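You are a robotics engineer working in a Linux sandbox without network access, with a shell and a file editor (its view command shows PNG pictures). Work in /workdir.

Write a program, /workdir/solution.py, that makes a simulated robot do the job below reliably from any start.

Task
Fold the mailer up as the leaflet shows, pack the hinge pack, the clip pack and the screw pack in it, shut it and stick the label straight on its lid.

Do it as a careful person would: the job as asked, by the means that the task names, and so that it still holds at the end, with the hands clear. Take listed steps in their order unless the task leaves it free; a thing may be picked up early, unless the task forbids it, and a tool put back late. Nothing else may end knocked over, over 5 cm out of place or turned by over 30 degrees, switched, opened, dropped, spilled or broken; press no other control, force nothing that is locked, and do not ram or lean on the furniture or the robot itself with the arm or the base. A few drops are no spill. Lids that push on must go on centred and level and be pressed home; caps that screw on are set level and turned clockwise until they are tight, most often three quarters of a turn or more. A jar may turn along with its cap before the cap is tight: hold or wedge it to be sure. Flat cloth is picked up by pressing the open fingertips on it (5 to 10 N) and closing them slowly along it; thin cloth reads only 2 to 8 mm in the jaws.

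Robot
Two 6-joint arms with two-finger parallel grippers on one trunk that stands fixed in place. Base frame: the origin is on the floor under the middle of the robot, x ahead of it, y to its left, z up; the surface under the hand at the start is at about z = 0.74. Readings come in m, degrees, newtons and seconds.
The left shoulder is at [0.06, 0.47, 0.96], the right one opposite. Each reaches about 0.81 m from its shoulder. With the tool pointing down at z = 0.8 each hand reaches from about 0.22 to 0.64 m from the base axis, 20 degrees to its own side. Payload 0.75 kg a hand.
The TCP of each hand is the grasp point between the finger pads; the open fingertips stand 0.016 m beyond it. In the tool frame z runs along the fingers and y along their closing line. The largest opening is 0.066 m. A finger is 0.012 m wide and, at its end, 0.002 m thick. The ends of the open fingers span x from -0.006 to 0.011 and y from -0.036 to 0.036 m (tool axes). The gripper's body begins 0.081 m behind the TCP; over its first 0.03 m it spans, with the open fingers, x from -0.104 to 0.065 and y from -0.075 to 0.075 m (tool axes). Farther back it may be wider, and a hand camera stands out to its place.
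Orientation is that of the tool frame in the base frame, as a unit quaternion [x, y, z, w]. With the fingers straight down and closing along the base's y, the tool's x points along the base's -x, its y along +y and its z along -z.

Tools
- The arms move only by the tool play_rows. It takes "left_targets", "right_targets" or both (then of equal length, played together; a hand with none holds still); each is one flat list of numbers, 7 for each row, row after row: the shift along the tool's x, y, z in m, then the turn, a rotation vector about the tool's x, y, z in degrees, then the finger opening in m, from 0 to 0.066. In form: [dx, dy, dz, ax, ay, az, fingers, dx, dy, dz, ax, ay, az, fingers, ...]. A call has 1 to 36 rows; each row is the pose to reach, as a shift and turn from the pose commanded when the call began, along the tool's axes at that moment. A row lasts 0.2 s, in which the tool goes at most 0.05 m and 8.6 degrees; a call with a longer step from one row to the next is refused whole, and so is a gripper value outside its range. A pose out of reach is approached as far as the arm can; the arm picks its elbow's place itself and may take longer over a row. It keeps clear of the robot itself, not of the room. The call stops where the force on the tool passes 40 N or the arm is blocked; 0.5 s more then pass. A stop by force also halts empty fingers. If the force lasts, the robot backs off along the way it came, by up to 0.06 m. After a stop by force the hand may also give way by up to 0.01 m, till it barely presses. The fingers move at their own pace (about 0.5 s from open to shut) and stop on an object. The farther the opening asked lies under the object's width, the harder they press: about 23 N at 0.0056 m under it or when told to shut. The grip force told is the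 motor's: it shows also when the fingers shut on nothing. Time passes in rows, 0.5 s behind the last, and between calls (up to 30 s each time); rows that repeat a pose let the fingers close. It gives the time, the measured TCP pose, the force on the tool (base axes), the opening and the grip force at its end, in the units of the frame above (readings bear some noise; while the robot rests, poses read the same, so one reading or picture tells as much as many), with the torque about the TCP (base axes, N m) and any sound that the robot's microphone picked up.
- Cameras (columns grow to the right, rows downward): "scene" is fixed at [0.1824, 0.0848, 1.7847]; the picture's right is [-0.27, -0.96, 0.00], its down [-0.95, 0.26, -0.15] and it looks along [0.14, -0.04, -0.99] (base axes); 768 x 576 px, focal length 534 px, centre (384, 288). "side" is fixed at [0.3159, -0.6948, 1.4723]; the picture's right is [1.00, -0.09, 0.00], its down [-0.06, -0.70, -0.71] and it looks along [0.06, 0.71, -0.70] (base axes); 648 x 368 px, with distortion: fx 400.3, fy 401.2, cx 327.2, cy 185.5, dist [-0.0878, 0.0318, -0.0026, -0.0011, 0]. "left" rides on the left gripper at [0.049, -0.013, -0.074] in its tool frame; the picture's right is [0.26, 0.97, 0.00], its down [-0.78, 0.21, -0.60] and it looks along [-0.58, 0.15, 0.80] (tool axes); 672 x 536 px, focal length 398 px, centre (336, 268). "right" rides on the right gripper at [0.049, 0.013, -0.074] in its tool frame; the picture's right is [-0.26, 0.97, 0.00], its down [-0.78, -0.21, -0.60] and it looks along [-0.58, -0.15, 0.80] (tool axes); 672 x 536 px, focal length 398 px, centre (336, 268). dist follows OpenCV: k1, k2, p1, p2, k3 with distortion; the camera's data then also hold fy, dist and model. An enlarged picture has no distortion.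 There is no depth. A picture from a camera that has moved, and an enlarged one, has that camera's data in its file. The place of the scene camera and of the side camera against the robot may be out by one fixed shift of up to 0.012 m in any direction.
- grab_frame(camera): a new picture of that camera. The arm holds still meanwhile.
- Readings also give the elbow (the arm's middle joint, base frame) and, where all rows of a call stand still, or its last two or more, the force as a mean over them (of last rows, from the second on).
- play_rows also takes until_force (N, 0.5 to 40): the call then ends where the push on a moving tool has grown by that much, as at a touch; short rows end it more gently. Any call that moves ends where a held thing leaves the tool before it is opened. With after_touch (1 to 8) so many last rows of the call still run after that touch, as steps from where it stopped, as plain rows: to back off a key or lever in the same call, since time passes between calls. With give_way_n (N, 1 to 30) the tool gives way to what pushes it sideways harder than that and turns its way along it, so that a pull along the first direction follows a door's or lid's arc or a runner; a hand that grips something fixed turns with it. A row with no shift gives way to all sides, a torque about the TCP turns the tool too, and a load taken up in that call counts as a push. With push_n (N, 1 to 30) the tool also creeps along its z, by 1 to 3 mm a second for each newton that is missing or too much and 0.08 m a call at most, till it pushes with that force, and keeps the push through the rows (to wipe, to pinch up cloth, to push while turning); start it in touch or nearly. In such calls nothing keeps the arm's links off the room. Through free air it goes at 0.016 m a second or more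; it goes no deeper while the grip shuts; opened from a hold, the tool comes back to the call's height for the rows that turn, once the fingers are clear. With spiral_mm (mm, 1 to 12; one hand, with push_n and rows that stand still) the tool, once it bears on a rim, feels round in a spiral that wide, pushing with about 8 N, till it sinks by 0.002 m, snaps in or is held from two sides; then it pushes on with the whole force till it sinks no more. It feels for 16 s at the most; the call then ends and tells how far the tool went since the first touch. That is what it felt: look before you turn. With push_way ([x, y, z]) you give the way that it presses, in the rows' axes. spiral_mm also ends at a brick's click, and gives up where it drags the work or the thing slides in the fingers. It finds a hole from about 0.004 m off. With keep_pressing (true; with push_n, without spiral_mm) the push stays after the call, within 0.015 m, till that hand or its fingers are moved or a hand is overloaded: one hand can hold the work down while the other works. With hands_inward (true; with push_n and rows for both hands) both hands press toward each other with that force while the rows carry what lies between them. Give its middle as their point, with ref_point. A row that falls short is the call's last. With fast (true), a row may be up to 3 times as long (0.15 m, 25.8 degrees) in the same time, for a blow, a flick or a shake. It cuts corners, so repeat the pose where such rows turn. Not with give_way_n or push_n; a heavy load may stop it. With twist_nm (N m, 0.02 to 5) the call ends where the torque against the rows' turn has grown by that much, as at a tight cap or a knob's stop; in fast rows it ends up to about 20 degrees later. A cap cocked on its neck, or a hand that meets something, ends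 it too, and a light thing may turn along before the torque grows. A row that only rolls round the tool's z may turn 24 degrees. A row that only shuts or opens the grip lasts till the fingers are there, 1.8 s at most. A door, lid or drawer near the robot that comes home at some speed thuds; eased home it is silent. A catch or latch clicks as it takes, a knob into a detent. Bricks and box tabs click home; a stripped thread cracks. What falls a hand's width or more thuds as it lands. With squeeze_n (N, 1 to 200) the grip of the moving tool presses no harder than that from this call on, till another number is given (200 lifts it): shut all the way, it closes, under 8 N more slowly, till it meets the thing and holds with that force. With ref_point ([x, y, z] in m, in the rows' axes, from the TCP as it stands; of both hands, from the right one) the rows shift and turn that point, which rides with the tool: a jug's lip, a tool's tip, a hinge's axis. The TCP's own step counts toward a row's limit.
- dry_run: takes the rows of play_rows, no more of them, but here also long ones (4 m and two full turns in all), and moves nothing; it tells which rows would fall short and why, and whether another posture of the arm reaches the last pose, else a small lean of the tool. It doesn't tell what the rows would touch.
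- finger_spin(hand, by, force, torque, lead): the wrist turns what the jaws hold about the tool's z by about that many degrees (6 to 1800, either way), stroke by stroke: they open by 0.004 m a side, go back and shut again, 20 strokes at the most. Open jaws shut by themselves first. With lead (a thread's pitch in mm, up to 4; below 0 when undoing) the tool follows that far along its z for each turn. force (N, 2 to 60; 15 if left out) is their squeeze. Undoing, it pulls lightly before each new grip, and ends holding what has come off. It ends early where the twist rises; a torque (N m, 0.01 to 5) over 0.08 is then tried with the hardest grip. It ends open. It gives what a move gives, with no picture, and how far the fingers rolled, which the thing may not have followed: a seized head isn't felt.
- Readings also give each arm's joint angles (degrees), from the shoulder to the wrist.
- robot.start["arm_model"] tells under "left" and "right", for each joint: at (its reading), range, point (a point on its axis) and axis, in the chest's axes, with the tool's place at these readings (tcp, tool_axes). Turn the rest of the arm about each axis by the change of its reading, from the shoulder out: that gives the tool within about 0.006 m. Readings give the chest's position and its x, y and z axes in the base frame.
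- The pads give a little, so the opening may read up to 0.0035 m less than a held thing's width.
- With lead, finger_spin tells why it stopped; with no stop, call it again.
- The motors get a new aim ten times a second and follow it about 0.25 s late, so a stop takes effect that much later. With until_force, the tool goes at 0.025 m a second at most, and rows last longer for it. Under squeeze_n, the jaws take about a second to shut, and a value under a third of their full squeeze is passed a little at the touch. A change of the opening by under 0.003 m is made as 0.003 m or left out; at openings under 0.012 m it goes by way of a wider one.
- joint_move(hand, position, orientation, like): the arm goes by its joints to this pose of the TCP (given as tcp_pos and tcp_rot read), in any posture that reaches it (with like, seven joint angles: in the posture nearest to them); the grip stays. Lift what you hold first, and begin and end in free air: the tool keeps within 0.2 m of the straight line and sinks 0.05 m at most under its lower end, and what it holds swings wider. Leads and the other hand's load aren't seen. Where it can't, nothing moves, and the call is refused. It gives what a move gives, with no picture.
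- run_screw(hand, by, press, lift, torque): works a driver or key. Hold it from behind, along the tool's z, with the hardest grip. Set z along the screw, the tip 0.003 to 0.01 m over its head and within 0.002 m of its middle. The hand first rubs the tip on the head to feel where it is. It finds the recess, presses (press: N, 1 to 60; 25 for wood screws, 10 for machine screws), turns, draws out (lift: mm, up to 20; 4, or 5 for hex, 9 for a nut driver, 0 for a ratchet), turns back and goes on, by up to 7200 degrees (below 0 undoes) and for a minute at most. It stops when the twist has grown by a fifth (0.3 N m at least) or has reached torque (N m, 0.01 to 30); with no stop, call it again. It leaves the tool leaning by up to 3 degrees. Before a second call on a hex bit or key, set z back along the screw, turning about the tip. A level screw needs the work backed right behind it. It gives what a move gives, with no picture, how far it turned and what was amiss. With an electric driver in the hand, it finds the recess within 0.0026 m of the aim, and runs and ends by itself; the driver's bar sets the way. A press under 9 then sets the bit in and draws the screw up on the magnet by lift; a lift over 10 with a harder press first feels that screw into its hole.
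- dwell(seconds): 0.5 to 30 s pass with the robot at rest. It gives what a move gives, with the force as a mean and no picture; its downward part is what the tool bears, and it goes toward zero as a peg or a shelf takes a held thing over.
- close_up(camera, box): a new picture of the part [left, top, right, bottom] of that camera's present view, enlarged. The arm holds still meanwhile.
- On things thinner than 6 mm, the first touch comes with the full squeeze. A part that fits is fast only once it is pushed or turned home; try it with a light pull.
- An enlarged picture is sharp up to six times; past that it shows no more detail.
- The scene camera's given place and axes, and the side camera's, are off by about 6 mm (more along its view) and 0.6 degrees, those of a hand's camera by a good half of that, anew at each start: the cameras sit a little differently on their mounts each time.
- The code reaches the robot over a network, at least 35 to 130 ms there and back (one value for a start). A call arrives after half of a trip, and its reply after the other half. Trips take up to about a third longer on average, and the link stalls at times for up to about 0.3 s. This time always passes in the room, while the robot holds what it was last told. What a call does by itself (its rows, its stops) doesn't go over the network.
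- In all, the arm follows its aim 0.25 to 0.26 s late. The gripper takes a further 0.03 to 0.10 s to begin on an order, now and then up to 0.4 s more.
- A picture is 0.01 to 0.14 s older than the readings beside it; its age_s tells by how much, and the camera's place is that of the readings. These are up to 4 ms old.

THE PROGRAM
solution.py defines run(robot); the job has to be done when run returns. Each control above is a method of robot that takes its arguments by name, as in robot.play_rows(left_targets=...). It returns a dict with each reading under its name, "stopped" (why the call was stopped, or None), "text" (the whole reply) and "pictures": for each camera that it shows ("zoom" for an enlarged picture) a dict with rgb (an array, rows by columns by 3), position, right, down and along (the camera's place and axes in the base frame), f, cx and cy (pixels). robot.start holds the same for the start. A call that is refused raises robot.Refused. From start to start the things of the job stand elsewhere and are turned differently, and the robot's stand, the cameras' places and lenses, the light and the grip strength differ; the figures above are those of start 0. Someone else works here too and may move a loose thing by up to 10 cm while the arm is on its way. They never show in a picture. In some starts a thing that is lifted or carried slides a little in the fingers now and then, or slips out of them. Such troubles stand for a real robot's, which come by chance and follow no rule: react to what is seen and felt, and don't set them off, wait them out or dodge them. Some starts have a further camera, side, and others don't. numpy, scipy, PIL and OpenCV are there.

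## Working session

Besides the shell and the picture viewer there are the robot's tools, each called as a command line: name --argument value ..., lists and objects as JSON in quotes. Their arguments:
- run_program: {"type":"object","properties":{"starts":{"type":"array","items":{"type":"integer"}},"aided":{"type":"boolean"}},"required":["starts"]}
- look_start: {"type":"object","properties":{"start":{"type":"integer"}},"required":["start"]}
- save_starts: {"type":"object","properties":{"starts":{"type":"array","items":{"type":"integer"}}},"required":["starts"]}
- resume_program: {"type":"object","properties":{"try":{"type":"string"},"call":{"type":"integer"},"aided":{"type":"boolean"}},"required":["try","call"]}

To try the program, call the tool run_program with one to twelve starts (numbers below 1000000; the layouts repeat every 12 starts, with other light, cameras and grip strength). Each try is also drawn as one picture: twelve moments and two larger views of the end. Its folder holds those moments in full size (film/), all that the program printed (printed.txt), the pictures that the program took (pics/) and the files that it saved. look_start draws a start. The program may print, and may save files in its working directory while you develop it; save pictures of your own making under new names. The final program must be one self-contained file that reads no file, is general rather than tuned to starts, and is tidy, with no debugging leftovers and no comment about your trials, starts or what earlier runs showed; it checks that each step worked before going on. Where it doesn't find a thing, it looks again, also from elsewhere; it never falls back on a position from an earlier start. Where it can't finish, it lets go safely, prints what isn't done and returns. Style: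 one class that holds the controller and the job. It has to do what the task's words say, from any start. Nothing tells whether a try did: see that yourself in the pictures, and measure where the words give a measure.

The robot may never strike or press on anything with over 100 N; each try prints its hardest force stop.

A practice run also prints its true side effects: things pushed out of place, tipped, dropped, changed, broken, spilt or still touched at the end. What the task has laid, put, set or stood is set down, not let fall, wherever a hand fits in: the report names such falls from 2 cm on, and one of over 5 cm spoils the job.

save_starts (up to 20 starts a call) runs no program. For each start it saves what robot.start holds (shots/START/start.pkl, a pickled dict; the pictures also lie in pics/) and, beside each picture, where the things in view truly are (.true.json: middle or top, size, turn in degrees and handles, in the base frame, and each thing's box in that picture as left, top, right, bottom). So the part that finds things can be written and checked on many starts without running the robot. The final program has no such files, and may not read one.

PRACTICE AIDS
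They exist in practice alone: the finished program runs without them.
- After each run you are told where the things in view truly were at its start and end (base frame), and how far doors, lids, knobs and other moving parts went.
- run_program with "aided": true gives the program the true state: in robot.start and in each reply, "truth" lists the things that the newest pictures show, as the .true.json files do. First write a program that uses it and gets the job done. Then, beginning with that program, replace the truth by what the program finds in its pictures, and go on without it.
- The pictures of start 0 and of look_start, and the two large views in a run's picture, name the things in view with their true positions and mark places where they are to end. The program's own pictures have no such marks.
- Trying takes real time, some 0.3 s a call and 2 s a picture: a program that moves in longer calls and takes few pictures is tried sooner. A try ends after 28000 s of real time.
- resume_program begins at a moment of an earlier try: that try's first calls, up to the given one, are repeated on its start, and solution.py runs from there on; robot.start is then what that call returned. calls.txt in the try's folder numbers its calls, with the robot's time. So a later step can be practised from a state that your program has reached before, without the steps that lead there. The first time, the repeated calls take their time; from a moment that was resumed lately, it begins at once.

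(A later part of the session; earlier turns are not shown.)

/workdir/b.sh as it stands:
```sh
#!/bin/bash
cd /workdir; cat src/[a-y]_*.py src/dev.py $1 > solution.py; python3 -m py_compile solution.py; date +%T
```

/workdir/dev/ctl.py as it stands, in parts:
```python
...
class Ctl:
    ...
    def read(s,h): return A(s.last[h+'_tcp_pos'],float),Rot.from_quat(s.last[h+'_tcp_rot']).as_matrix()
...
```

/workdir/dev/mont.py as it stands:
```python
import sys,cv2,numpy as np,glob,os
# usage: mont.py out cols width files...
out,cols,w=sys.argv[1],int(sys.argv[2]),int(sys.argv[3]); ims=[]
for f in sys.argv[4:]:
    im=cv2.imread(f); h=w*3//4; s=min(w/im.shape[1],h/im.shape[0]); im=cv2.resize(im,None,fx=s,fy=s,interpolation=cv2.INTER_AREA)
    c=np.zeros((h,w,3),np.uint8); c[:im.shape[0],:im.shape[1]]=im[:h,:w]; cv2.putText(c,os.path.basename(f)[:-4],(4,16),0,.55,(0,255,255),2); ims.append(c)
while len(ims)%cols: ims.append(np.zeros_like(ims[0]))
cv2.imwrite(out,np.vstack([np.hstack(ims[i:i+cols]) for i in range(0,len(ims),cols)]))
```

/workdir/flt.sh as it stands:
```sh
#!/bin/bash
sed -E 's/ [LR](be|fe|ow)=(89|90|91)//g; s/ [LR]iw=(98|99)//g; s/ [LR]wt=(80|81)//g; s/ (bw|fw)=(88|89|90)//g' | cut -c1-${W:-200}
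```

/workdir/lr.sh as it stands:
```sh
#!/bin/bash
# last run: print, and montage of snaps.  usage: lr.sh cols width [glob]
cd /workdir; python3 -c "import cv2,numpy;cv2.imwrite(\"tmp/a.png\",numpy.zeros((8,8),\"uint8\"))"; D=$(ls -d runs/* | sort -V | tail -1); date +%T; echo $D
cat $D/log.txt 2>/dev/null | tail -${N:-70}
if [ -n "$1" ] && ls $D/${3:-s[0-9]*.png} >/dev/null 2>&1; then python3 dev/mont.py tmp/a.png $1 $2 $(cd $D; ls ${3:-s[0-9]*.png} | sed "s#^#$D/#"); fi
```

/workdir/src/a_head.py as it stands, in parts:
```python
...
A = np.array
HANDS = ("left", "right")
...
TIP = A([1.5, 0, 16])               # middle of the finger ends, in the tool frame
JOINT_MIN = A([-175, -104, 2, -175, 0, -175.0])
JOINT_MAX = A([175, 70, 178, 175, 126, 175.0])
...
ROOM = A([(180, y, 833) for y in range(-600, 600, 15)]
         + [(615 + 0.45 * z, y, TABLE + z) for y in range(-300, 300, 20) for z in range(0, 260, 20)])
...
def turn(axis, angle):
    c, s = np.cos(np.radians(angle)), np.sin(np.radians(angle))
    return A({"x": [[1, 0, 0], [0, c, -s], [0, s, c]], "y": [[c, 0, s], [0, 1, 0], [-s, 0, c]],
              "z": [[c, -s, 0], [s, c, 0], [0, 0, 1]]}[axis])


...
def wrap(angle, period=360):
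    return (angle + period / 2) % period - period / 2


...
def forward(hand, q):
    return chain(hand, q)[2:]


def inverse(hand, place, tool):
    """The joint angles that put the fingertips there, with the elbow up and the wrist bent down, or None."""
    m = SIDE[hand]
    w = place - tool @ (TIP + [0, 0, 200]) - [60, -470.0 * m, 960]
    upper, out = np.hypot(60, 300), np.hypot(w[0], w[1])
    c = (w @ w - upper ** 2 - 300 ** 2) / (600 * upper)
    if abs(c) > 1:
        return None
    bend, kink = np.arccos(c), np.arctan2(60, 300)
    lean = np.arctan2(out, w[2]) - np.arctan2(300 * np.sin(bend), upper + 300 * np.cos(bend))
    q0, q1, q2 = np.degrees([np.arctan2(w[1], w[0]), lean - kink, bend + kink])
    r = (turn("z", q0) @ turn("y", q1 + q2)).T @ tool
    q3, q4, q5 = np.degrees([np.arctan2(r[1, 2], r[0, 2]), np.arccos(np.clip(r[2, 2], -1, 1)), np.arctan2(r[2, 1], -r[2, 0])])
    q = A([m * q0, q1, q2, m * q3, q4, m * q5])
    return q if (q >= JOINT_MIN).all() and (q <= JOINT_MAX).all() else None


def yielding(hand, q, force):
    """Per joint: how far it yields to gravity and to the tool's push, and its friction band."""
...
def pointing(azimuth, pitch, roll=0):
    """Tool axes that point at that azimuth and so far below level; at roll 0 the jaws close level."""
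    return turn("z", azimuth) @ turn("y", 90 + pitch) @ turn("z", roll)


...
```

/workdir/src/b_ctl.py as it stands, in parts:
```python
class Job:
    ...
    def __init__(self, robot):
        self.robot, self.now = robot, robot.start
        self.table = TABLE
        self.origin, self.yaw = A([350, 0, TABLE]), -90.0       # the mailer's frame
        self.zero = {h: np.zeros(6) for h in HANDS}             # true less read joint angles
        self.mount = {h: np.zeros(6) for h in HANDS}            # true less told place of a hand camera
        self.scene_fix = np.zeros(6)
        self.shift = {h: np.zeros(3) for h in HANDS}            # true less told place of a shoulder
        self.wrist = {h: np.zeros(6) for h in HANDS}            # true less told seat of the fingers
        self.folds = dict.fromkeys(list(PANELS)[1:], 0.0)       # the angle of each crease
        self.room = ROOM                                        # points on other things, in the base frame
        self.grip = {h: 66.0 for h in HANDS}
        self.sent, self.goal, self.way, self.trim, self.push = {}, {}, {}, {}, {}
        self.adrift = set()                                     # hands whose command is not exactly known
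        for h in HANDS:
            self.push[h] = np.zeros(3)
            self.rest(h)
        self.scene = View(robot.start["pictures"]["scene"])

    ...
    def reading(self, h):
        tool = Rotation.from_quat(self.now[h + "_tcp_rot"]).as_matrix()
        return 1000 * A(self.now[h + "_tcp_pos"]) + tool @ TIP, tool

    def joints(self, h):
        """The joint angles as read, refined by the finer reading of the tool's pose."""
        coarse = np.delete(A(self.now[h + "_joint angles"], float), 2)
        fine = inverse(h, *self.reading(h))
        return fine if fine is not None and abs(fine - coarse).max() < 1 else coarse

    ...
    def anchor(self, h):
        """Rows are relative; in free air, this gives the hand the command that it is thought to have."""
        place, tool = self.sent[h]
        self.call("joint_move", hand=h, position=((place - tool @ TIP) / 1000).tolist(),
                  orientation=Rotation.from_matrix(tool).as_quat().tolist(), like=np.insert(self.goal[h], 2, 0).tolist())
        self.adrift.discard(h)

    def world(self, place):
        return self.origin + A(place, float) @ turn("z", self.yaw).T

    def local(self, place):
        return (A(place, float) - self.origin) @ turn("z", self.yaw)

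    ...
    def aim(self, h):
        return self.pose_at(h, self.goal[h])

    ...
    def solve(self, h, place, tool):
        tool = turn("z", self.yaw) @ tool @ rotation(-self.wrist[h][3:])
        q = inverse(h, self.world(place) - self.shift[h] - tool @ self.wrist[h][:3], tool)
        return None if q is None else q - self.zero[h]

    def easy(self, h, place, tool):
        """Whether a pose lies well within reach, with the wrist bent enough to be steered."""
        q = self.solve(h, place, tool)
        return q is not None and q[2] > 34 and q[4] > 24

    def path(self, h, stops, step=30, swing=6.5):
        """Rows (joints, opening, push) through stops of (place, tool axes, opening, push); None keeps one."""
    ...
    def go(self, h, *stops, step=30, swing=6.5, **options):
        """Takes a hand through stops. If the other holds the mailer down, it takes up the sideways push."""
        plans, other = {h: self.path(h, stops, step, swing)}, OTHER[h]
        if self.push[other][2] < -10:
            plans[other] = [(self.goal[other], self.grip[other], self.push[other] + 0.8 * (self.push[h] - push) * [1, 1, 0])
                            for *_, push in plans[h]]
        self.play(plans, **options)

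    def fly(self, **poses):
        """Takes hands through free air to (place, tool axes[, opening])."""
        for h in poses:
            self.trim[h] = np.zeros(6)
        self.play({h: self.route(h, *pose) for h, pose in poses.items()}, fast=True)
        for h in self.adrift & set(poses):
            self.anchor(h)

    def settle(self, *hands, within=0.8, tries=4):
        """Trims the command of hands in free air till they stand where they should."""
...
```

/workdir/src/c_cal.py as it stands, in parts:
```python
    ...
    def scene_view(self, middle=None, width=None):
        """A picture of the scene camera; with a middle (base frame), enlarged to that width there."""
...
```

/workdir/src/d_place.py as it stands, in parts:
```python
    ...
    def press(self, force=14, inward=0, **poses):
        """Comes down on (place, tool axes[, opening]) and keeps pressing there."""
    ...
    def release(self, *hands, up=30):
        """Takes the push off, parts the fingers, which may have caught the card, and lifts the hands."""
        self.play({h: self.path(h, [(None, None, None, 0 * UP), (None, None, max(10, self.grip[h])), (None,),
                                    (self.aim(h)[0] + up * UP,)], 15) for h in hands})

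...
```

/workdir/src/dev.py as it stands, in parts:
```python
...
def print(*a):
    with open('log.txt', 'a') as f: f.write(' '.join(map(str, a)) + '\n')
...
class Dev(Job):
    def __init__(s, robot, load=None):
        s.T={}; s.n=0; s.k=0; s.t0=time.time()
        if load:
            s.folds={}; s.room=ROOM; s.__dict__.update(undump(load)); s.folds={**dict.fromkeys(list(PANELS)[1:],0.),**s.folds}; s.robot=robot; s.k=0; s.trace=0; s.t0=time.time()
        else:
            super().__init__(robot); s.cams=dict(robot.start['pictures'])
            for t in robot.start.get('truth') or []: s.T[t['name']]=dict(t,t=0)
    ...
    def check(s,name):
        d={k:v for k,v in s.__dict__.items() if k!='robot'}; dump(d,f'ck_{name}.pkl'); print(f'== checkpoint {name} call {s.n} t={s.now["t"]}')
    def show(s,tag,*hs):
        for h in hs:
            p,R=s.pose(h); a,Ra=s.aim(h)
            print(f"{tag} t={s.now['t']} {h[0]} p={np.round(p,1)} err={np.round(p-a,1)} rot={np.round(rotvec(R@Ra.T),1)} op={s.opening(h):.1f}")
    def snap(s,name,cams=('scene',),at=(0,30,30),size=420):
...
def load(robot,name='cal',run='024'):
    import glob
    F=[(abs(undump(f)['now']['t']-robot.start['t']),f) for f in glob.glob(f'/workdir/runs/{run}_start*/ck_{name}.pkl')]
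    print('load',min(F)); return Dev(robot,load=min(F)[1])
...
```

View /workdir/tmp/a.png

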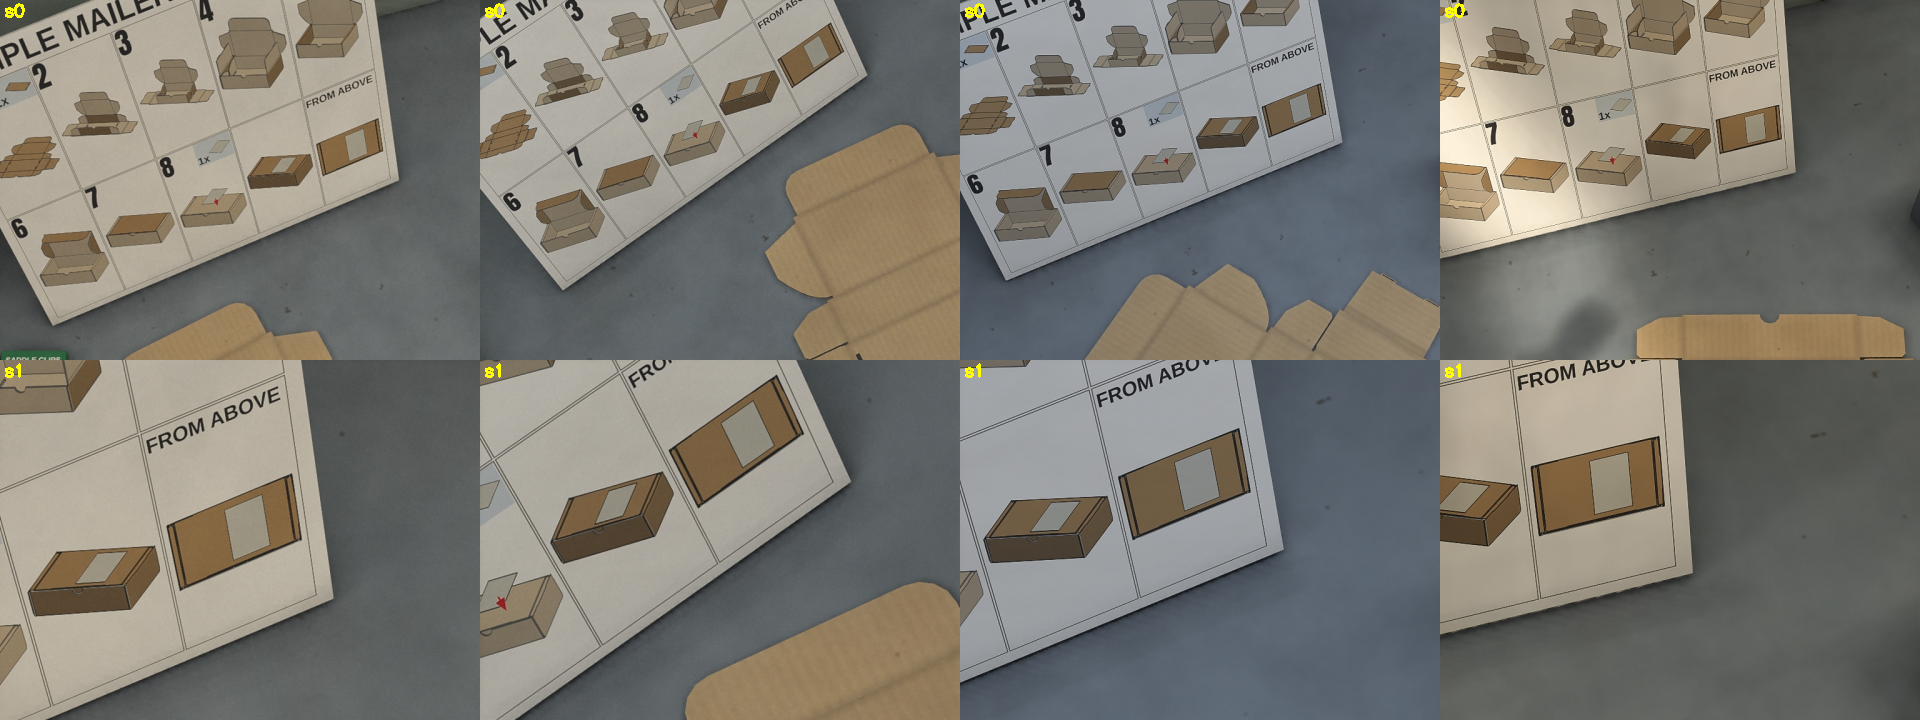

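```bash
cd /workdir; cat > tmp/r2.py <<'E'
src=''.join(open(f).read() for f in sorted(__import__('glob').glob('/workdir/src/[a-y]_*.py')))+open('/workdir/src/dev.py').read()
exec(src)
import builtins,json,glob; print=builtins.print
st=pickle.load(open('/workdir/shots/0/start.pkl','rb'))
print([(k,v['range']) if isinstance(v,dict) else k for k,v in (st['arm_model']['right'].items() if isinstance(st['arm_model']['right'],dict) else enumerate(st['arm_model']['right']))])
print(str(st['arm_model']['right'])[:900])
JOINT_MIN[3]=-181; JOINT_MAX[3]=181
def neg(q): return None if q is None else A([*q[:3],wrap(q[3]+180),-q[4],wrap(q[5]+180)])
for k in range(12):
    t=json.load(open(glob.glob(f'/workdir/shots/{k}/pics/*scene.true.json')[0]))
    t=t if isinstance(t,list) else t.get('things',t)
    L=[o for o in t if o['name']=='label'][0]; c=A(L['centre'])*1000; F=turn('z',L['yaw'])
    g=c+F@[0,-28,0]
    o=[]
    for p,az in ((28,0),(40,0),(35,30),(35,50)):
        tool=F@turn('x',-p)@pointing(90+az,0,90); q=inverse('right',g,tool)
        o.append(str(None if q is None else neg(q).round().astype(int)))
    print(k,g.round(),L['yaw']+90,*o)
for p,az in ((28,0),(40,0),(35,30),(35,50)):
    tool=turn('z',-90)@turn('x',-p)@pointing(90+az,0,90); q=inverse('right',A([350,20,800.]),tool); print(q.round(),neg(q).round())
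E
python3 tmp/r2.py
```

```text
['at', 'range', 'point', 'axis', 'slides', 'tcp', 'tool_axes']
{'at': [55.18, 31.73, 0.0, 52.44, 0.03, 97.18, 54.71], 'range': [[-175.0, 175.0], [-104.0, 70.0], [0.0, 0.0], [2.0, 178.0], [-175.0, 175.0], [-105.0, 126.0], [-175.0, 175.0]], 'point': [[0.06, -0.47, -0.0481], [0.06, -0.47, 0.0], [0.06, -0.47, 0.0], [0.179, -0.2989, 0.2238], [0.2926, -0.1355, 0.2441], [0.3494, -0.0539, 0.2543], [0.348, -0.0559, 0.1496]], 'axis': [[0.0, 0.0, 1.0], [-0.8209, 0.571, 0.0], [0.0, 0.0, 0.0], [-0.8209, 0.571, 0.0], [0.568, 0.8167, 0.1016], [-0.821, 0.571, 0.0005], [-0.0139, -0.019, -0.9997]], 'slides': [False, False, False, False, False, False, False], 'tcp': [0.3467, -0.0577, 0.0546], 'tool_axes': [[-0.9999, -0.0073, 0.0132], [-0.0075, 0.9998, -0.0189], [-0.0131, -0.019, -0.9997]]}
0 [ 435. -357.  815.] 11.0 [ 22  22 151  11 -56  89] [ 21  14 147  14 -31  84] [ -6  23 143 -60 -52 124] [-14  33 129 -88 -66 137]
1 [ 413. -322.  815.] -27.0 [ 52  28 132  90 -60  67] [ 47  21 132  99 -48  53] [ 36  21 151  30 -53 105] [ 16  29 154 -12 -71 118]
2 [ 340. -349.  815.] 8.0 [ 45  23 165  35 -68  95] [ 40   8 162  37 -42  82] [ -3  20 163 -45 -62 107] [-17  29 151 -81 -68 119]
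3 [ 487. -348.  815.] -5.0 [ 30  26 137  43 -49  77] [ 27  20 133  55 -30  61] [  6  24 138 -30 -45 119] [ -6  33 130 -64 -60 135]
4 [ 471. -400.  815.] 1.0 [ 16  23 146  17 -52  86] [ 15  16 142  22 -29  79] [ -9  24 139 -55 -49 125] [-18  34 127 -83 -65 139]
5 [ 501. -348.  815.] 14.0 [ 16  26 138   3 -46  89] [ 16  20 134   4 -23  88] [ -4  28 127 -69 -48 136] [-10  39 113 -92 -66 149]
6 [ 437. -381.  815.] 34.0 [ -5  23 148 -42 -55  97] [ -1  15 145 -51 -35 111] [-16  29 126 -99 -61 138] [ -17   40  109 -115  -79  148]
7 [ 432. -396.  815.] -25.0 [ 38  25 142  70 -56  75] [ 33  17 140  79 -41  60] [ 12  20 154   2 -54 109] [ -8  29 150 -39 -68 119]
8 [ 368. -329.  815.] 0.0 [ 50  22 155  51 -60  88] [ 44  11 153  57 -40  73] [ 12  20 160 -24 -60 109] [ -7  29 151 -63 -68 118]
9 [ 510. -400.  815.] -23.0 [ 28  29 129  63 -50  68] [ 24  23 126  78 -35  50] [  6  24 138  -8 -43 112] [ -8  32 134 -46 -58 129]
10 [ 404. -348.  815.] -9.0 [ 44  23 149  57 -57  82] [ 39  14 146  65 -39  66] [ 12  20 156 -15 -56 110] [ -7  29 149 -54 -67 120]
11 [ 429. -439.  815.] 24.0 [-14  22 152 -40 -57  94] [-10  13 148 -47 -36 108] [-26  27 131 -98 -61 135] [ -27   38  114 -114  -78  146]
[  79.   52.   79.  -75.   64. -145.] [ 79.  52.  79. 105. -64.  35.]
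[  76.   48.   79.  -61.   58. -157.] [ 76.  48.  79. 119. -58.  23.]
[  70.   39.  107. -122.   36. -104.] [ 70.  39. 107.  58. -36.  76.]
[  61.   40.  114. -172.   43.  -65.] [ 61.  40. 114.   8. -43. 115.]
```

```bash
cd /workdir; python3 - <<'E'
p='src/a_head.py'; s=open(p).read()
s=s.replace("JOINT_MIN = A([-175, -104, 2, -175, 0, -175.0])","JOINT_MIN = A([-175, -104, 2, -175, -105, -175.0])")
s=s.replace('''def inverse(hand, place, tool):
    """The joint angles that put the fingertips there, with the elbow up and the wrist bent down, or None."""''','''def inverse(hand, place, tool, bent=1):
    """The joint angles that put the fingertips there, with the wrist bent down (1) or up (-1), or None."""''')
s=s.replace('''    q3, q4, q5 = np.degrees([np.arctan2(r[1, 2], r[0, 2]), np.arccos(np.clip(r[2, 2], -1, 1)), np.arctan2(r[2, 1], -r[2, 0])])
    q = A([m * q0, q1, q2, m * q3, q4, m * q5])''','''    q3, q5 = np.degrees([np.arctan2(bent * r[1, 2], bent * r[0, 2]), np.arctan2(bent * r[2, 1], -bent * r[2, 0])])
    q = A([m * q0, q1, q2, m * q3, bent * np.degrees(np.arccos(np.clip(r[2, 2], -1, 1))), m * q5])''')
open(p,'w').write(s)
p='src/b_ctl.py'; s=open(p).read()
s=s.replace("fine = inverse(h, *self.reading(h))","fine = inverse(h, *self.reading(h), np.copysign(1, coarse[4]))")
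s=s.replace("q = inverse(h, self.world(place) - self.shift[h] - tool @ self.wrist[h][:3], tool)","q = inverse(h, self.world(place) - self.shift[h] - tool @ self.wrist[h][:3], tool, self.bent[h])")
s=s.replace("q[2] > 34 and q[4] > 24","q[2] > 34 and abs(q[4]) > 24")
s=s.replace("""        self.grip = {h: 66.0 for h in HANDS}
""","""        self.grip, self.bent = {h: 66.0 for h in HANDS}, {h: 1 for h in HANDS}
""")
s=s.replace('''    def world(self, place):''','''    def rebend(self, h, bent, place, tool):
        """Goes to a pose high in free air with the wrist bent the other way."""
        self.bent[h] = bent
        q = self.goal[h] = self.path(h, [(place, tool)], 1e4, 1e3)[-1][0]
        self.sent[h], self.trim[h] = forward(h, q - yielding(h, q, np.zeros(3))[0]), np.zeros(6)
        self.anchor(h)

    def world(self, place):''')
open(p,'w').write(s)
p='src/dev.py'; s=open(p).read()
s=s.replace("s.folds={}; s.room=ROOM;","s.folds={}; s.room=ROOM; s.bent={h:1 for h in HANDS};")
open(p,'w').write(s)
E
cat > dev/e34.py <<'E'
def lab(j):
    L=j.T['label']; print('  label',j.local(A(L['centre'])*1000).round(1),wrap(L['yaw']-j.yaw),L['tilt'],L['size'],L['foot_top_z'],j.now['t']-L['t'],{k:v for k,v in L.items() if k not in ('name','centre','size','yaw','tilt','foot_top_z','t','box')})
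def main(robot):
    j=load(robot,'shut','076'); s=self=j; h='right'; j.trace=1
    L=j.T['label']; c=j.local(A(L['centre'])*1000); F=turn('z',L['yaw']-j.yaw)
    tool=F@pointing(90,28,90); g=c+F@[0,-28,-1]
    j.rebend(h,-1,g+F@[0,-30,110],tool); j.show('rebent',h); print(j.joints(h))
    j.fly(right=(g-45*tool[:,2],tool,30)); j.settle(h); j.show('pre',h)
    j.snap('pre',cams=('right',))
    j.go(h,(g,),step=15); j.settle(h); j.snap('at',cams=('right','side'),at=c,size=200)
    j.go(h,(None,None,0),(None,),(None,),squeeze_n=15); j.snap('grip',cams=('right','side'),at=c,size=200); lab(j)
    j.go(h,(g+F@[0,2,12],),step=6); j.snap('up12',cams=('side',),at=c,size=200); lab(j)
    j.go(h,(g+F@[0,8,30],),step=6); j.snap('up30',cams=('side',),at=c,size=200); lab(j)
    j.go(h,(g+F@[0,15,60],),step=6); j.snap('up60',cams=('side',),at=c,size=200); lab(j)
    j.go(h,(g+F@[0,15,95],),step=10); j.snap('up95',cams=('right','side','scene'),at=c+[0,0,70],size=250); lab(j)
    j.check('peeled')
E
./b.sh dev/e34.py
```

```text
10:55:11
```

resume_program --try "076_start4" --call 656 --aided true

```text
start 4: the program ran to its end; ended at 1000 s after 22 calls; force stops 0; side effects: pk label is still touched; picture: runs/079_start4/film.png
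truly, at the start (base frame, m): mailer middle [0.445, 0.052, 0.741], turned 132.0 degrees; hinge pack middle [0.326, 0.297, 0.748], turned 48.0 degrees; mailer inside top [0.442, 0.049, 0.743], turned 132.0 degrees; clip pack middle [0.466, 0.257, 0.748], turned -32.0 degrees; screw pack middle [0.52, 0.369, 0.748], turned -151.0 degrees; label middle [0.499, -0.4, 0.815], turned -89.0 degrees; mailer right inner wall middle [0.32, 0.191, 0.741], turned to 0.0 degrees (shut 90.0, open 0.0); mailer right wall top middle [0.34, 0.169, 0.741], turned to 0.0 degrees (shut 90.0, open 0.0); mailer lid middle [0.324, -0.056, 0.741], turned to -0.0 degrees (shut 90.0, open 0.0); mailer right outer wall middle [0.361, 0.146, 0.741], turned to -0.0 degrees (shut 90.0, open 0.0); mailer back wall middle [0.384, -0.002, 0.741], turned to -0.0 degrees (shut 90.0, open 0.0); mailer right front ear middle [0.425, 0.194, 0.741], turned to -0.0 degrees (shut 90.0, open 0.0); mailer left lid wing middle [0.395, -0.136, 0.741], turned to 0.0 degrees (shut 90.0, open 0.0); mailer tuck flap middle [0.268, -0.107, 0.741], turned to -0.0 degrees (shut 90.0, open 0.0); mailer left back ear middle [0.464, -0.09, 0.741], turned to 0.0 degrees (shut 90.0, open 0.0); mailer right lid wing middle [0.252, 0.023, 0.741], turned to 0.0 degrees (shut 90.0, open 0.0)
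truly, at the end (base frame, m): label middle [0.509, -0.4, 0.896], turned -89.0 degrees; label feeder middle [0.539, -0.399, 0.777], turned -89.0 degrees; mailer left wall top middle [0.381, 0.141, 0.797], turned to 80.8 degrees (shut 90.0, open 0.0); mailer left outer wall middle [0.381, 0.144, 0.769], turned to 89.6 degrees (shut 90.0, open 0.0); mailer left lid wing middle [0.381, 0.133, 0.774], turned to 88.9 degrees (shut 90.0, open 0.0); mailer right wall top middle [0.38, -0.049, 0.797], turned to 86.3 degrees (shut 90.0, open 0.0); mailer right outer wall middle [0.38, -0.053, 0.769], turned to 89.5 degrees (shut 90.0, open 0.0); mailer right inner wall middle [0.38, -0.046, 0.77], turned to 92.9 degrees (shut 90.0, open 0.0); mailer lid middle [0.381, 0.046, 0.794], turned to 91.4 degrees (shut 90.0, open 0.0); mailer front wall middle [0.326, 0.046, 0.769], turned to 89.3 degrees (shut 90.0, open 0.0); mailer back wall middle [0.434, 0.046, 0.769], turned to 91.1 degrees (shut 90.0, open 0.0)
truly, parts that move: mailer right inner wall turns from 90 (shut) to 0 (open) degrees: 0 at the start, 0 to 92.9 on the way, 92.9 at the end; mailer right wall top turns from 90 (shut) to 0 (open) degrees: 0 at the start, 0 to 86.3 on the way, 86.3 at the end; mailer lid turns from 90 (shut) to 0 (open) degrees: -0 at the start, -0 to 91.4 on the way, 91.4 at the end; mailer right outer wall turns from 90 (shut) to 0 (open) degrees: -0 at the start, -0 to 89.5 on the way, 89.5 at the end; mailer back wall turns from 90 (shut) to 0 (open) degrees: -0 at the start, -0 to 91.1 on the way, 91.1 at the end; mailer right front ear turns from 90 (shut) to 0 (open) degrees: -0 at the start, -0 to -0 on the way, -0 at the end; mailer left lid wing turns from 90 (shut) to 0 (open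) degrees: 0 at the start, 0 to 88.9 on the way, 88.9 at the end; mailer tuck flap turns from 90 (shut) to 0 (open) degrees: -0 at the start, -0 to 88.1 on the way, 88.1 at the end
```

```bash
cd /workdir; N=90 ./lr.sh 4 480 | W=300 ./flt.sh | grep -v '##'
```

```text
10:56:07
runs/079_start4
load (0.7000000000000455, '/workdir/runs/076_start4/ck_shut.pkl')
rebent t=986.3 r p=[441.7  71.3 188.6] err=[0.3 2.8 4.5] rot=[ 0.4 -0.1  0.1] op=10.1
[ 17.74  -8.14 150.18  35.63 -29.17  64.54]
pre t=987.5 r p=[441.6  59.1  95. ] err=[-0.1  0.4 -0.2] rot=[-0.1  0.2 -0.3] op=30.0
   660 t=988.7 r p=[441.   96.   72.2] e=[ 0.5 -2.5 -2. ] F=[0. 0. 0.] op=30
   661 t=989.5 r p=[440.1  98.4  73.3] e=[-0.4 -0.1 -0.8] F=[0. 0. 0.] op=30
   662 t=990.3 r p=[440.8  99.5  75.3] e=[0.3 1.  1.2] F=[0. 0. 0.] op=30
   663 t=991.1 r p=[440.7  99.2  74.2] e=[0.2 0.7 0.1] F=[0. 0. 0.] op=30
   666 t=993.4 r p=[440.4 100.2  78.5] e=[-0.1  1.7  4.4] F=[0. 0. 0.] op=0
  label [439.6 128.5  82.1] 1.7589074874121877 0 [0.06, 0.085, 0.0] [0.815, 0.828] 0.0 {}
   669 t=994.8 r p=[439.1 100.7  86.8] e=[-1.4  0.3  0.6] F=[0. 0. 0.] op=0
  label [437.6 128.4  86.1] 1.7589074874121877 14 [0.06, 0.085, 0.0] [0.815, 0.836] 0.0 {}
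   671 t=996.2 r p=[440.1 106.9 103.6] e=[-0.1  0.4 -0.5] F=[0. 0. 0.] op=0
  label [439.6 132.5  94.1] 1.7589074874121877 27 [0.06, 0.085, 0.0] [0.815, 0.853] 0.0 {}
   673 t=998.1 r p=[440.  113.6 133.8] e=[-0.1  0.2 -0.3] F=[0. 0. 0.] op=0
  label [439.5 136.5 120.1] 1.7589074874121877 34 [0.06, 0.085, 0.0] [0.837, 0.884] 0.0 {}
   675 t=999.5 r p=[440.2 114.  169. ] e=[ 0.1  0.5 -0.1] F=[0. 0. 0.] op=0
  label [439.5 136.5 156.1] 1.7589074874121877 34 [0.06, 0.085, 0.0] [0.872, 0.919] 0.0 {}
== checkpoint peeled call 678 t=999.5
```

View /workdir/tmp/a.png

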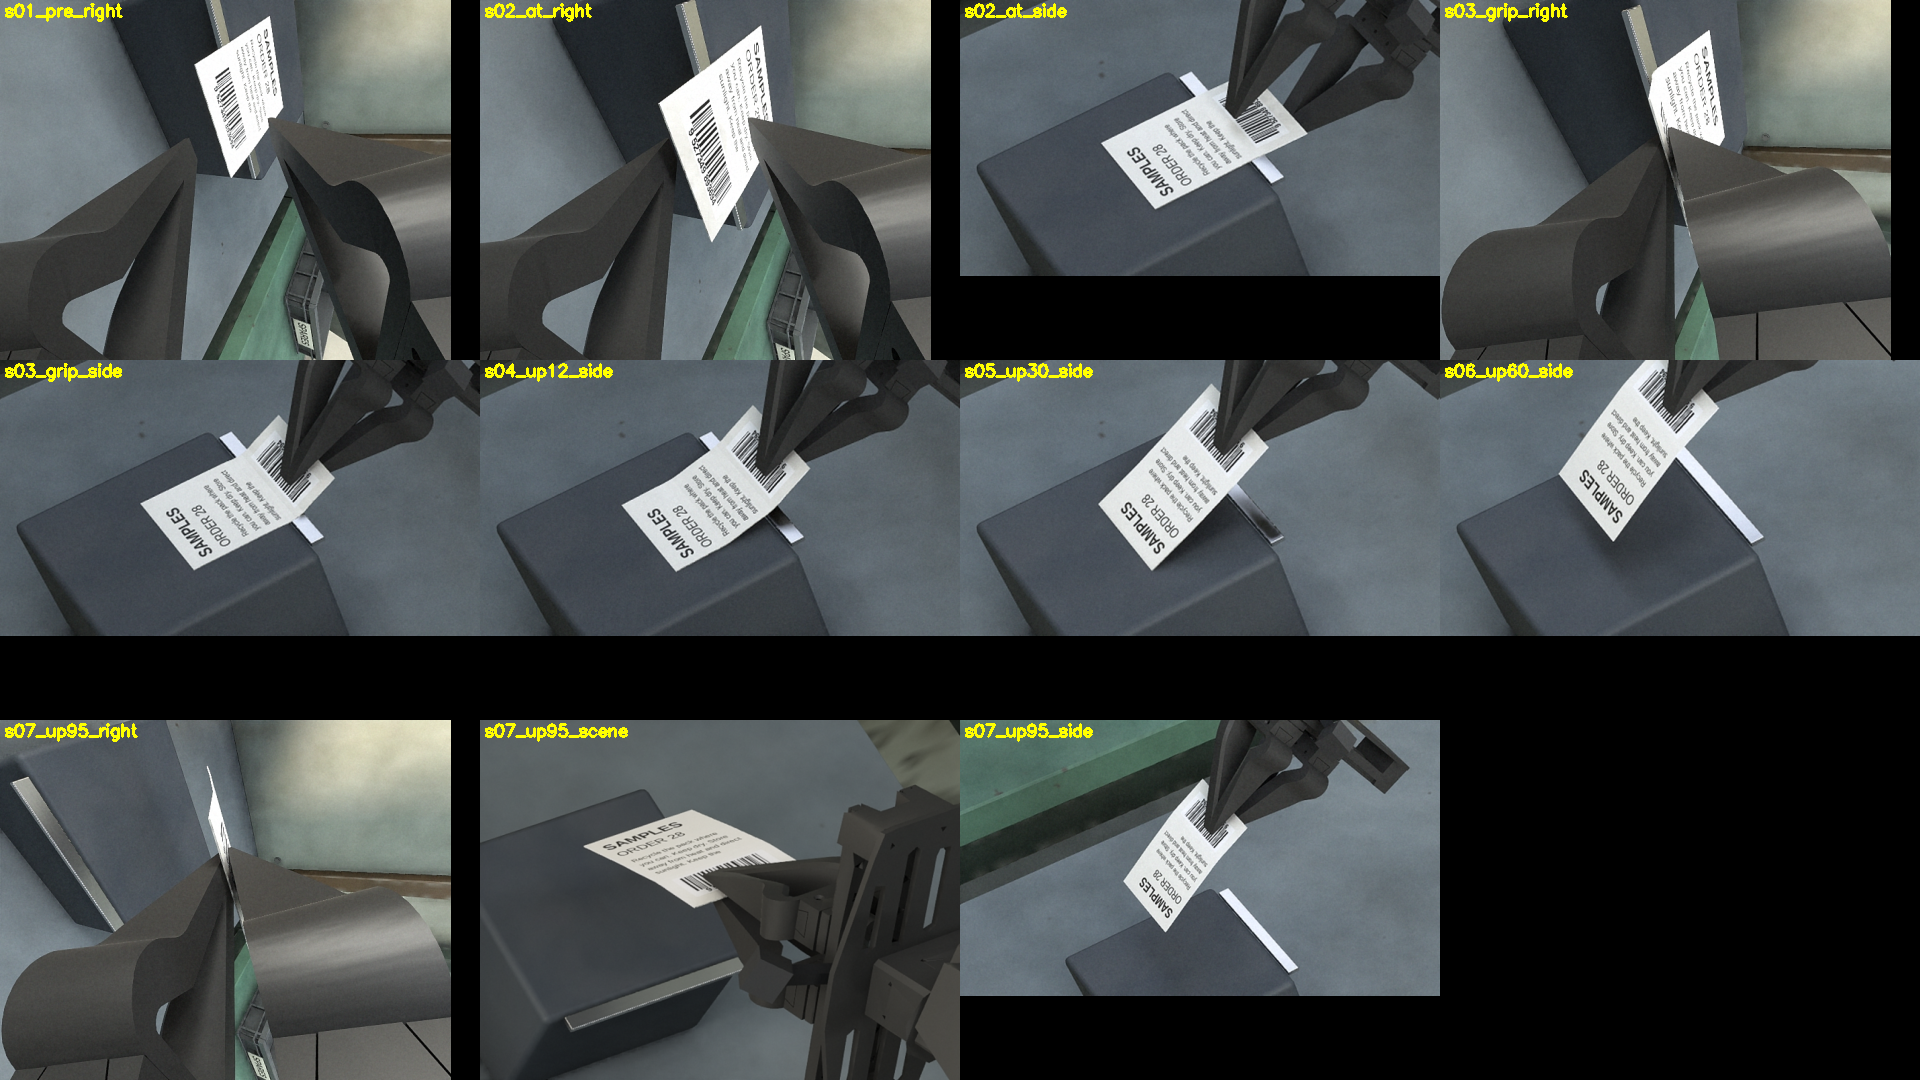

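```bash
cd /workdir; cat > dev/e35.py <<'E'
def lab(j):
    L=j.T['label']; print('  label',j.local(A(L['centre'])*1000).round(1),round(wrap(L['yaw']-j.yaw),1),L['tilt'],L['foot_top_z'],j.now['t']-L['t'])
def main(robot):
    j=load(robot,'peeled','079'); s=self=j; h='right'; j.trace=1
    tool=pointing(90,28,90); c=A([20,2,56.])
    j.fly(right=(c+[0,-14.5,75],tool)); j.go(h,(c+[0,-14.5,47],),step=12); j.settle(h,within=.6)
    j.snap('over',cams=('scene','side'),at=c,size=260); lab(j)
    v=j.scene_view(j.world(c+[0,0,20]),240); j.keep('hover',v)
    j.check('hover')
    def at(a): return c+[0,42.5,0]+68*A([0,-np.cos(np.radians(a)),np.sin(np.radians(a))])
    j.go(h,(at(33),),step=4); j.snap('t33',cams=('side',),at=c,size=200); lab(j)
    j.go(h,*[(at(a)+[0,-(33-a)/20,0],) for a in (28,23,18)],step=3); j.snap('t18',cams=('side',),at=c,size=200); lab(j)
    j.go(h,*[(at(a)+[0,-(33-a)/20,0],) for a in (13,9,5)],step=3); j.snap('t5',cams=('side',),at=c,size=200); lab(j)
    j.press(8,left=(c+[0,20,0],pointing(0,62,0)))
    j.snap('tacked',cams=('side',),at=c,size=200); lab(j)
    j.go(h,(None,None,7),(None,)); j.snap('open',cams=('side',),at=c,size=200); lab(j)
    p=j.aim(h)[0]
    j.go(h,(p+[0,-10,2],),step=3); j.snap('b10',cams=('side',),at=c,size=200); lab(j)
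    j.go(h,(p+[0,-35,6],),step=5); j.snap('b35',cams=('side',),at=c,size=200); lab(j)
    j.release('left'); j.snap('free',cams=('side','scene'),at=c,size=260); lab(j)
    j.check('laid')
E
./b.sh dev/e35.py
```

```text
10:56:28
```

resume_program --try "079_start4" --call 678 --aided true

```text
start 4: the program ran to its end; ended at 1024 s after 27 calls; force stops 0; side effects: none; picture: runs/080_start4/film.png
truly, at the start (base frame, m): mailer middle [0.445, 0.052, 0.741], turned 132.0 degrees; hinge pack middle [0.326, 0.297, 0.748], turned 48.0 degrees; mailer inside top [0.442, 0.049, 0.743], turned 132.0 degrees; clip pack middle [0.466, 0.257, 0.748], turned -32.0 degrees; screw pack middle [0.52, 0.369, 0.748], turned -151.0 degrees; label middle [0.499, -0.4, 0.815], turned -89.0 degrees; mailer right inner wall middle [0.32, 0.191, 0.741], turned to 0.0 degrees (shut 90.0, open 0.0); mailer right wall top middle [0.34, 0.169, 0.741], turned to 0.0 degrees (shut 90.0, open 0.0); mailer lid middle [0.324, -0.056, 0.741], turned to -0.0 degrees (shut 90.0, open 0.0); mailer right outer wall middle [0.361, 0.146, 0.741], turned to -0.0 degrees (shut 90.0, open 0.0); mailer back wall middle [0.384, -0.002, 0.741], turned to -0.0 degrees (shut 90.0, open 0.0); mailer right front ear middle [0.425, 0.194, 0.741], turned to -0.0 degrees (shut 90.0, open 0.0); mailer left lid wing middle [0.395, -0.136, 0.741], turned to 0.0 degrees (shut 90.0, open 0.0); mailer tuck flap middle [0.268, -0.107, 0.741], turned to -0.0 degrees (shut 90.0, open 0.0); mailer left back ear middle [0.464, -0.09, 0.741], turned to 0.0 degrees (shut 90.0, open 0.0); mailer right lid wing middle [0.252, 0.023, 0.741], turned to 0.0 degrees (shut 90.0, open 0.0)
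truly, at the end (base frame, m): mailer middle [0.383, 0.045, 0.741], turned -91.0 degrees; label middle [0.38, 0.019, 0.796], turned -91.0 degrees; mailer lid middle [0.384, 0.045, 0.794], turned to 91.5 degrees (shut 90.0, open 0.0); mailer front wall middle [0.329, 0.046, 0.769], turned to 89.4 degrees (shut 90.0, open 0.0); mailer tuck flap middle [0.332, 0.046, 0.768], turned to 88.0 degrees (shut 90.0, open 0.0); mailer back wall middle [0.437, 0.045, 0.769], turned to 91.0 degrees (shut 90.0, open 0.0); mailer right wall top middle [0.382, -0.05, 0.797], turned to 86.3 degrees (shut 90.0, open 0.0); mailer right front ear middle [0.352, -0.049, 0.768], turned to 89.5 degrees (shut 90.0, open 0.0); mailer right lid wing middle [0.383, -0.042, 0.774], turned to 89.2 degrees (shut 90.0, open 0.0); mailer right inner wall middle [0.382, -0.046, 0.77], turned to 92.9 degrees (shut 90.0, open 0.0); mailer right outer wall middle [0.382, -0.053, 0.769], turned to 89.5 degrees (shut 90.0, open 0.0); mailer left wall top middle [0.384, 0.141, 0.797], turned to 80.8 degrees (shut 90.0, open 0.0); mailer left lid wing middle [0.385, 0.133, 0.774], turned to 88.9 degrees (shut 90.0, open 0.0); mailer left inner wall middle [0.384, 0.137, 0.771], turned to 98.4 degrees (shut 90.0, open 0.0); mailer left front ear middle [0.353, 0.141, 0.768], turned to 89.5 degrees (shut 90.0, open 0.0); mailer left outer wall middle [0.384, 0.144, 0.769], turned to 89.6 degrees (shut 90.0, open 0.0)
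truly, parts that move: mailer right inner wall turns from 90 (shut) to 0 (open) degrees: 0 at the start, 0 to 92.9 on the way, 92.9 at the end; mailer right wall top turns from 90 (shut) to 0 (open) degrees: 0 at the start, 0 to 86.3 on the way, 86.3 at the end; mailer lid turns from 90 (shut) to 0 (open) degrees: -0 at the start, -0 to 91.5 on the way, 91.5 at the end; mailer right outer wall turns from 90 (shut) to 0 (open) degrees: -0 at the start, -0 to 89.5 on the way, 89.5 at the end; mailer back wall turns from 90 (shut) to 0 (open) degrees: -0 at the start, -0 to 91.1 on the way, 91 at the end; mailer right front ear turns from 90 (shut) to 0 (open) degrees: -0 at the start, -0 to 89.5 on the way, 89.5 at the end; mailer left lid wing turns from 90 (shut) to 0 (open) degrees: 0 at the start, 0 to 88.9 on the way, 88.9 at the end; mailer tuck flap turns from 90 (shut) to 0 (open) degrees: -0 at the start, -0 to 88.1 on the way, 88 at the end
```

```bash
cd /workdir; N=90 ./lr.sh 4 480 | W=300 ./flt.sh | grep -v '##'
```

```text
10:58:00
runs/080_start4
load (0.2999999999999545, '/workdir/runs/079_start4/ck_peeled.pkl')
   680 t=1003.8 r p=[ 18.1 -17.8 101.5] e=[-1.9 -5.3 -1.5] F=[0. 0. 0.] op=0
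   681 t=1004.5 r p=[ 20.3  -9.6 102.2] e=[ 0.3  2.9 -0.8] F=[0. 0. 0.] op=0
   682 t=1005.3 r p=[ 20.7 -11.5 103.4] e=[0.7 1.  0.4] F=[0. 0. 0.] op=0
   683 t=1006.3 r p=[ 20.2 -12.5 103.4] e=[ 0.2 -0.   0.4] F=[0. 0. 0.] op=0
  label [21.2  6.9 90.1] 0.8 35 [0.807, 0.853] 0.0
== checkpoint hover call 686 t=1006.3
   687 t=1007.9 r p=[ 19.2 -12.6  93. ] e=[-0.8 -0.1 -0. ] F=[0. 0. 0.] op=0
  label [20.2  6.9 80.1] 0.8 33 [0.797, 0.843] 0.0
   689 t=1010.3 r p=[ 20.  -20.3  77.4] e=[-0.   0.6  0.4] F=[0. 0. 0.] op=0
  label [20.2  2.9 72.1] 0.8 20 [0.797, 0.827] 0.0
   691 t=1012.4 r p=[ 20.9 -23.5  61. ] e=[ 0.9  1.2 -0.9] F=[0. 0. 0.] op=0
  label [21.3  0.9 64.1] -0.2 2 [0.797, 0.811] 0.0
   694 t=1015.8 l p=[20.4 21.7 63.4] e=[ 0.4 -0.3 -0.6] F=[0. 0. 0.] op=0
   695 t=1016.9 l p=[20.9 20.8 59.5] e=[ 0.9 -1.2  3.5] F=[ 0.  0. -8.] op=0
  label [21.3  0.9 62.1] -0.2 2 [0.795, 0.809] 0.0
   697 t=1018.6 l p=[20.8 20.8 59.5] e=[ 0.8 -1.2  3.5] F=[ 0.  0. -8.] op=0 | r p=[ 20.8 -22.8  59.7] e=[ 0.8  1.9 -2.2] F=[0. 0. 0.] op=7
  label [21.3 -0.1 61.1] -0.2 2 [0.795, 0.806] 0.0
   699 t=1020.0 l p=[20.8 20.8 59.5] e=[ 0.8 -1.2  3.5] F=[ 0.  0. -8.] op=0 | r p=[ 19.5 -33.9  64.1] e=[-0.5  0.8  0.1] F=[0. 0. 0.] op=7
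  label [21.3 -0.1 60.1] -0.2 2 [0.795, 0.806] 0.0
   701 t=1021.9 l p=[20.8 20.8 59.5] e=[ 0.8 -1.2  3.5] F=[ 0.  0. -8.] op=0 | r p=[ 20.3 -59.5  68.5] e=[0.3 0.1 0.6] F=[0. 0. 0.] op=7
  label [21.3 -1.1 56.1] -0.2 2 [0.794, 0.798] 0.0
   703 t=1023.9 l p=[22.2 18.5 86.1] e=[ 2.2 -3.5  0.1] F=[0. 0. 0.] op=10
  label [22.3  1.9 56.1] -0.2 3 [0.794, 0.798] 0.0
== checkpoint laid call 705 t=1023.9
```

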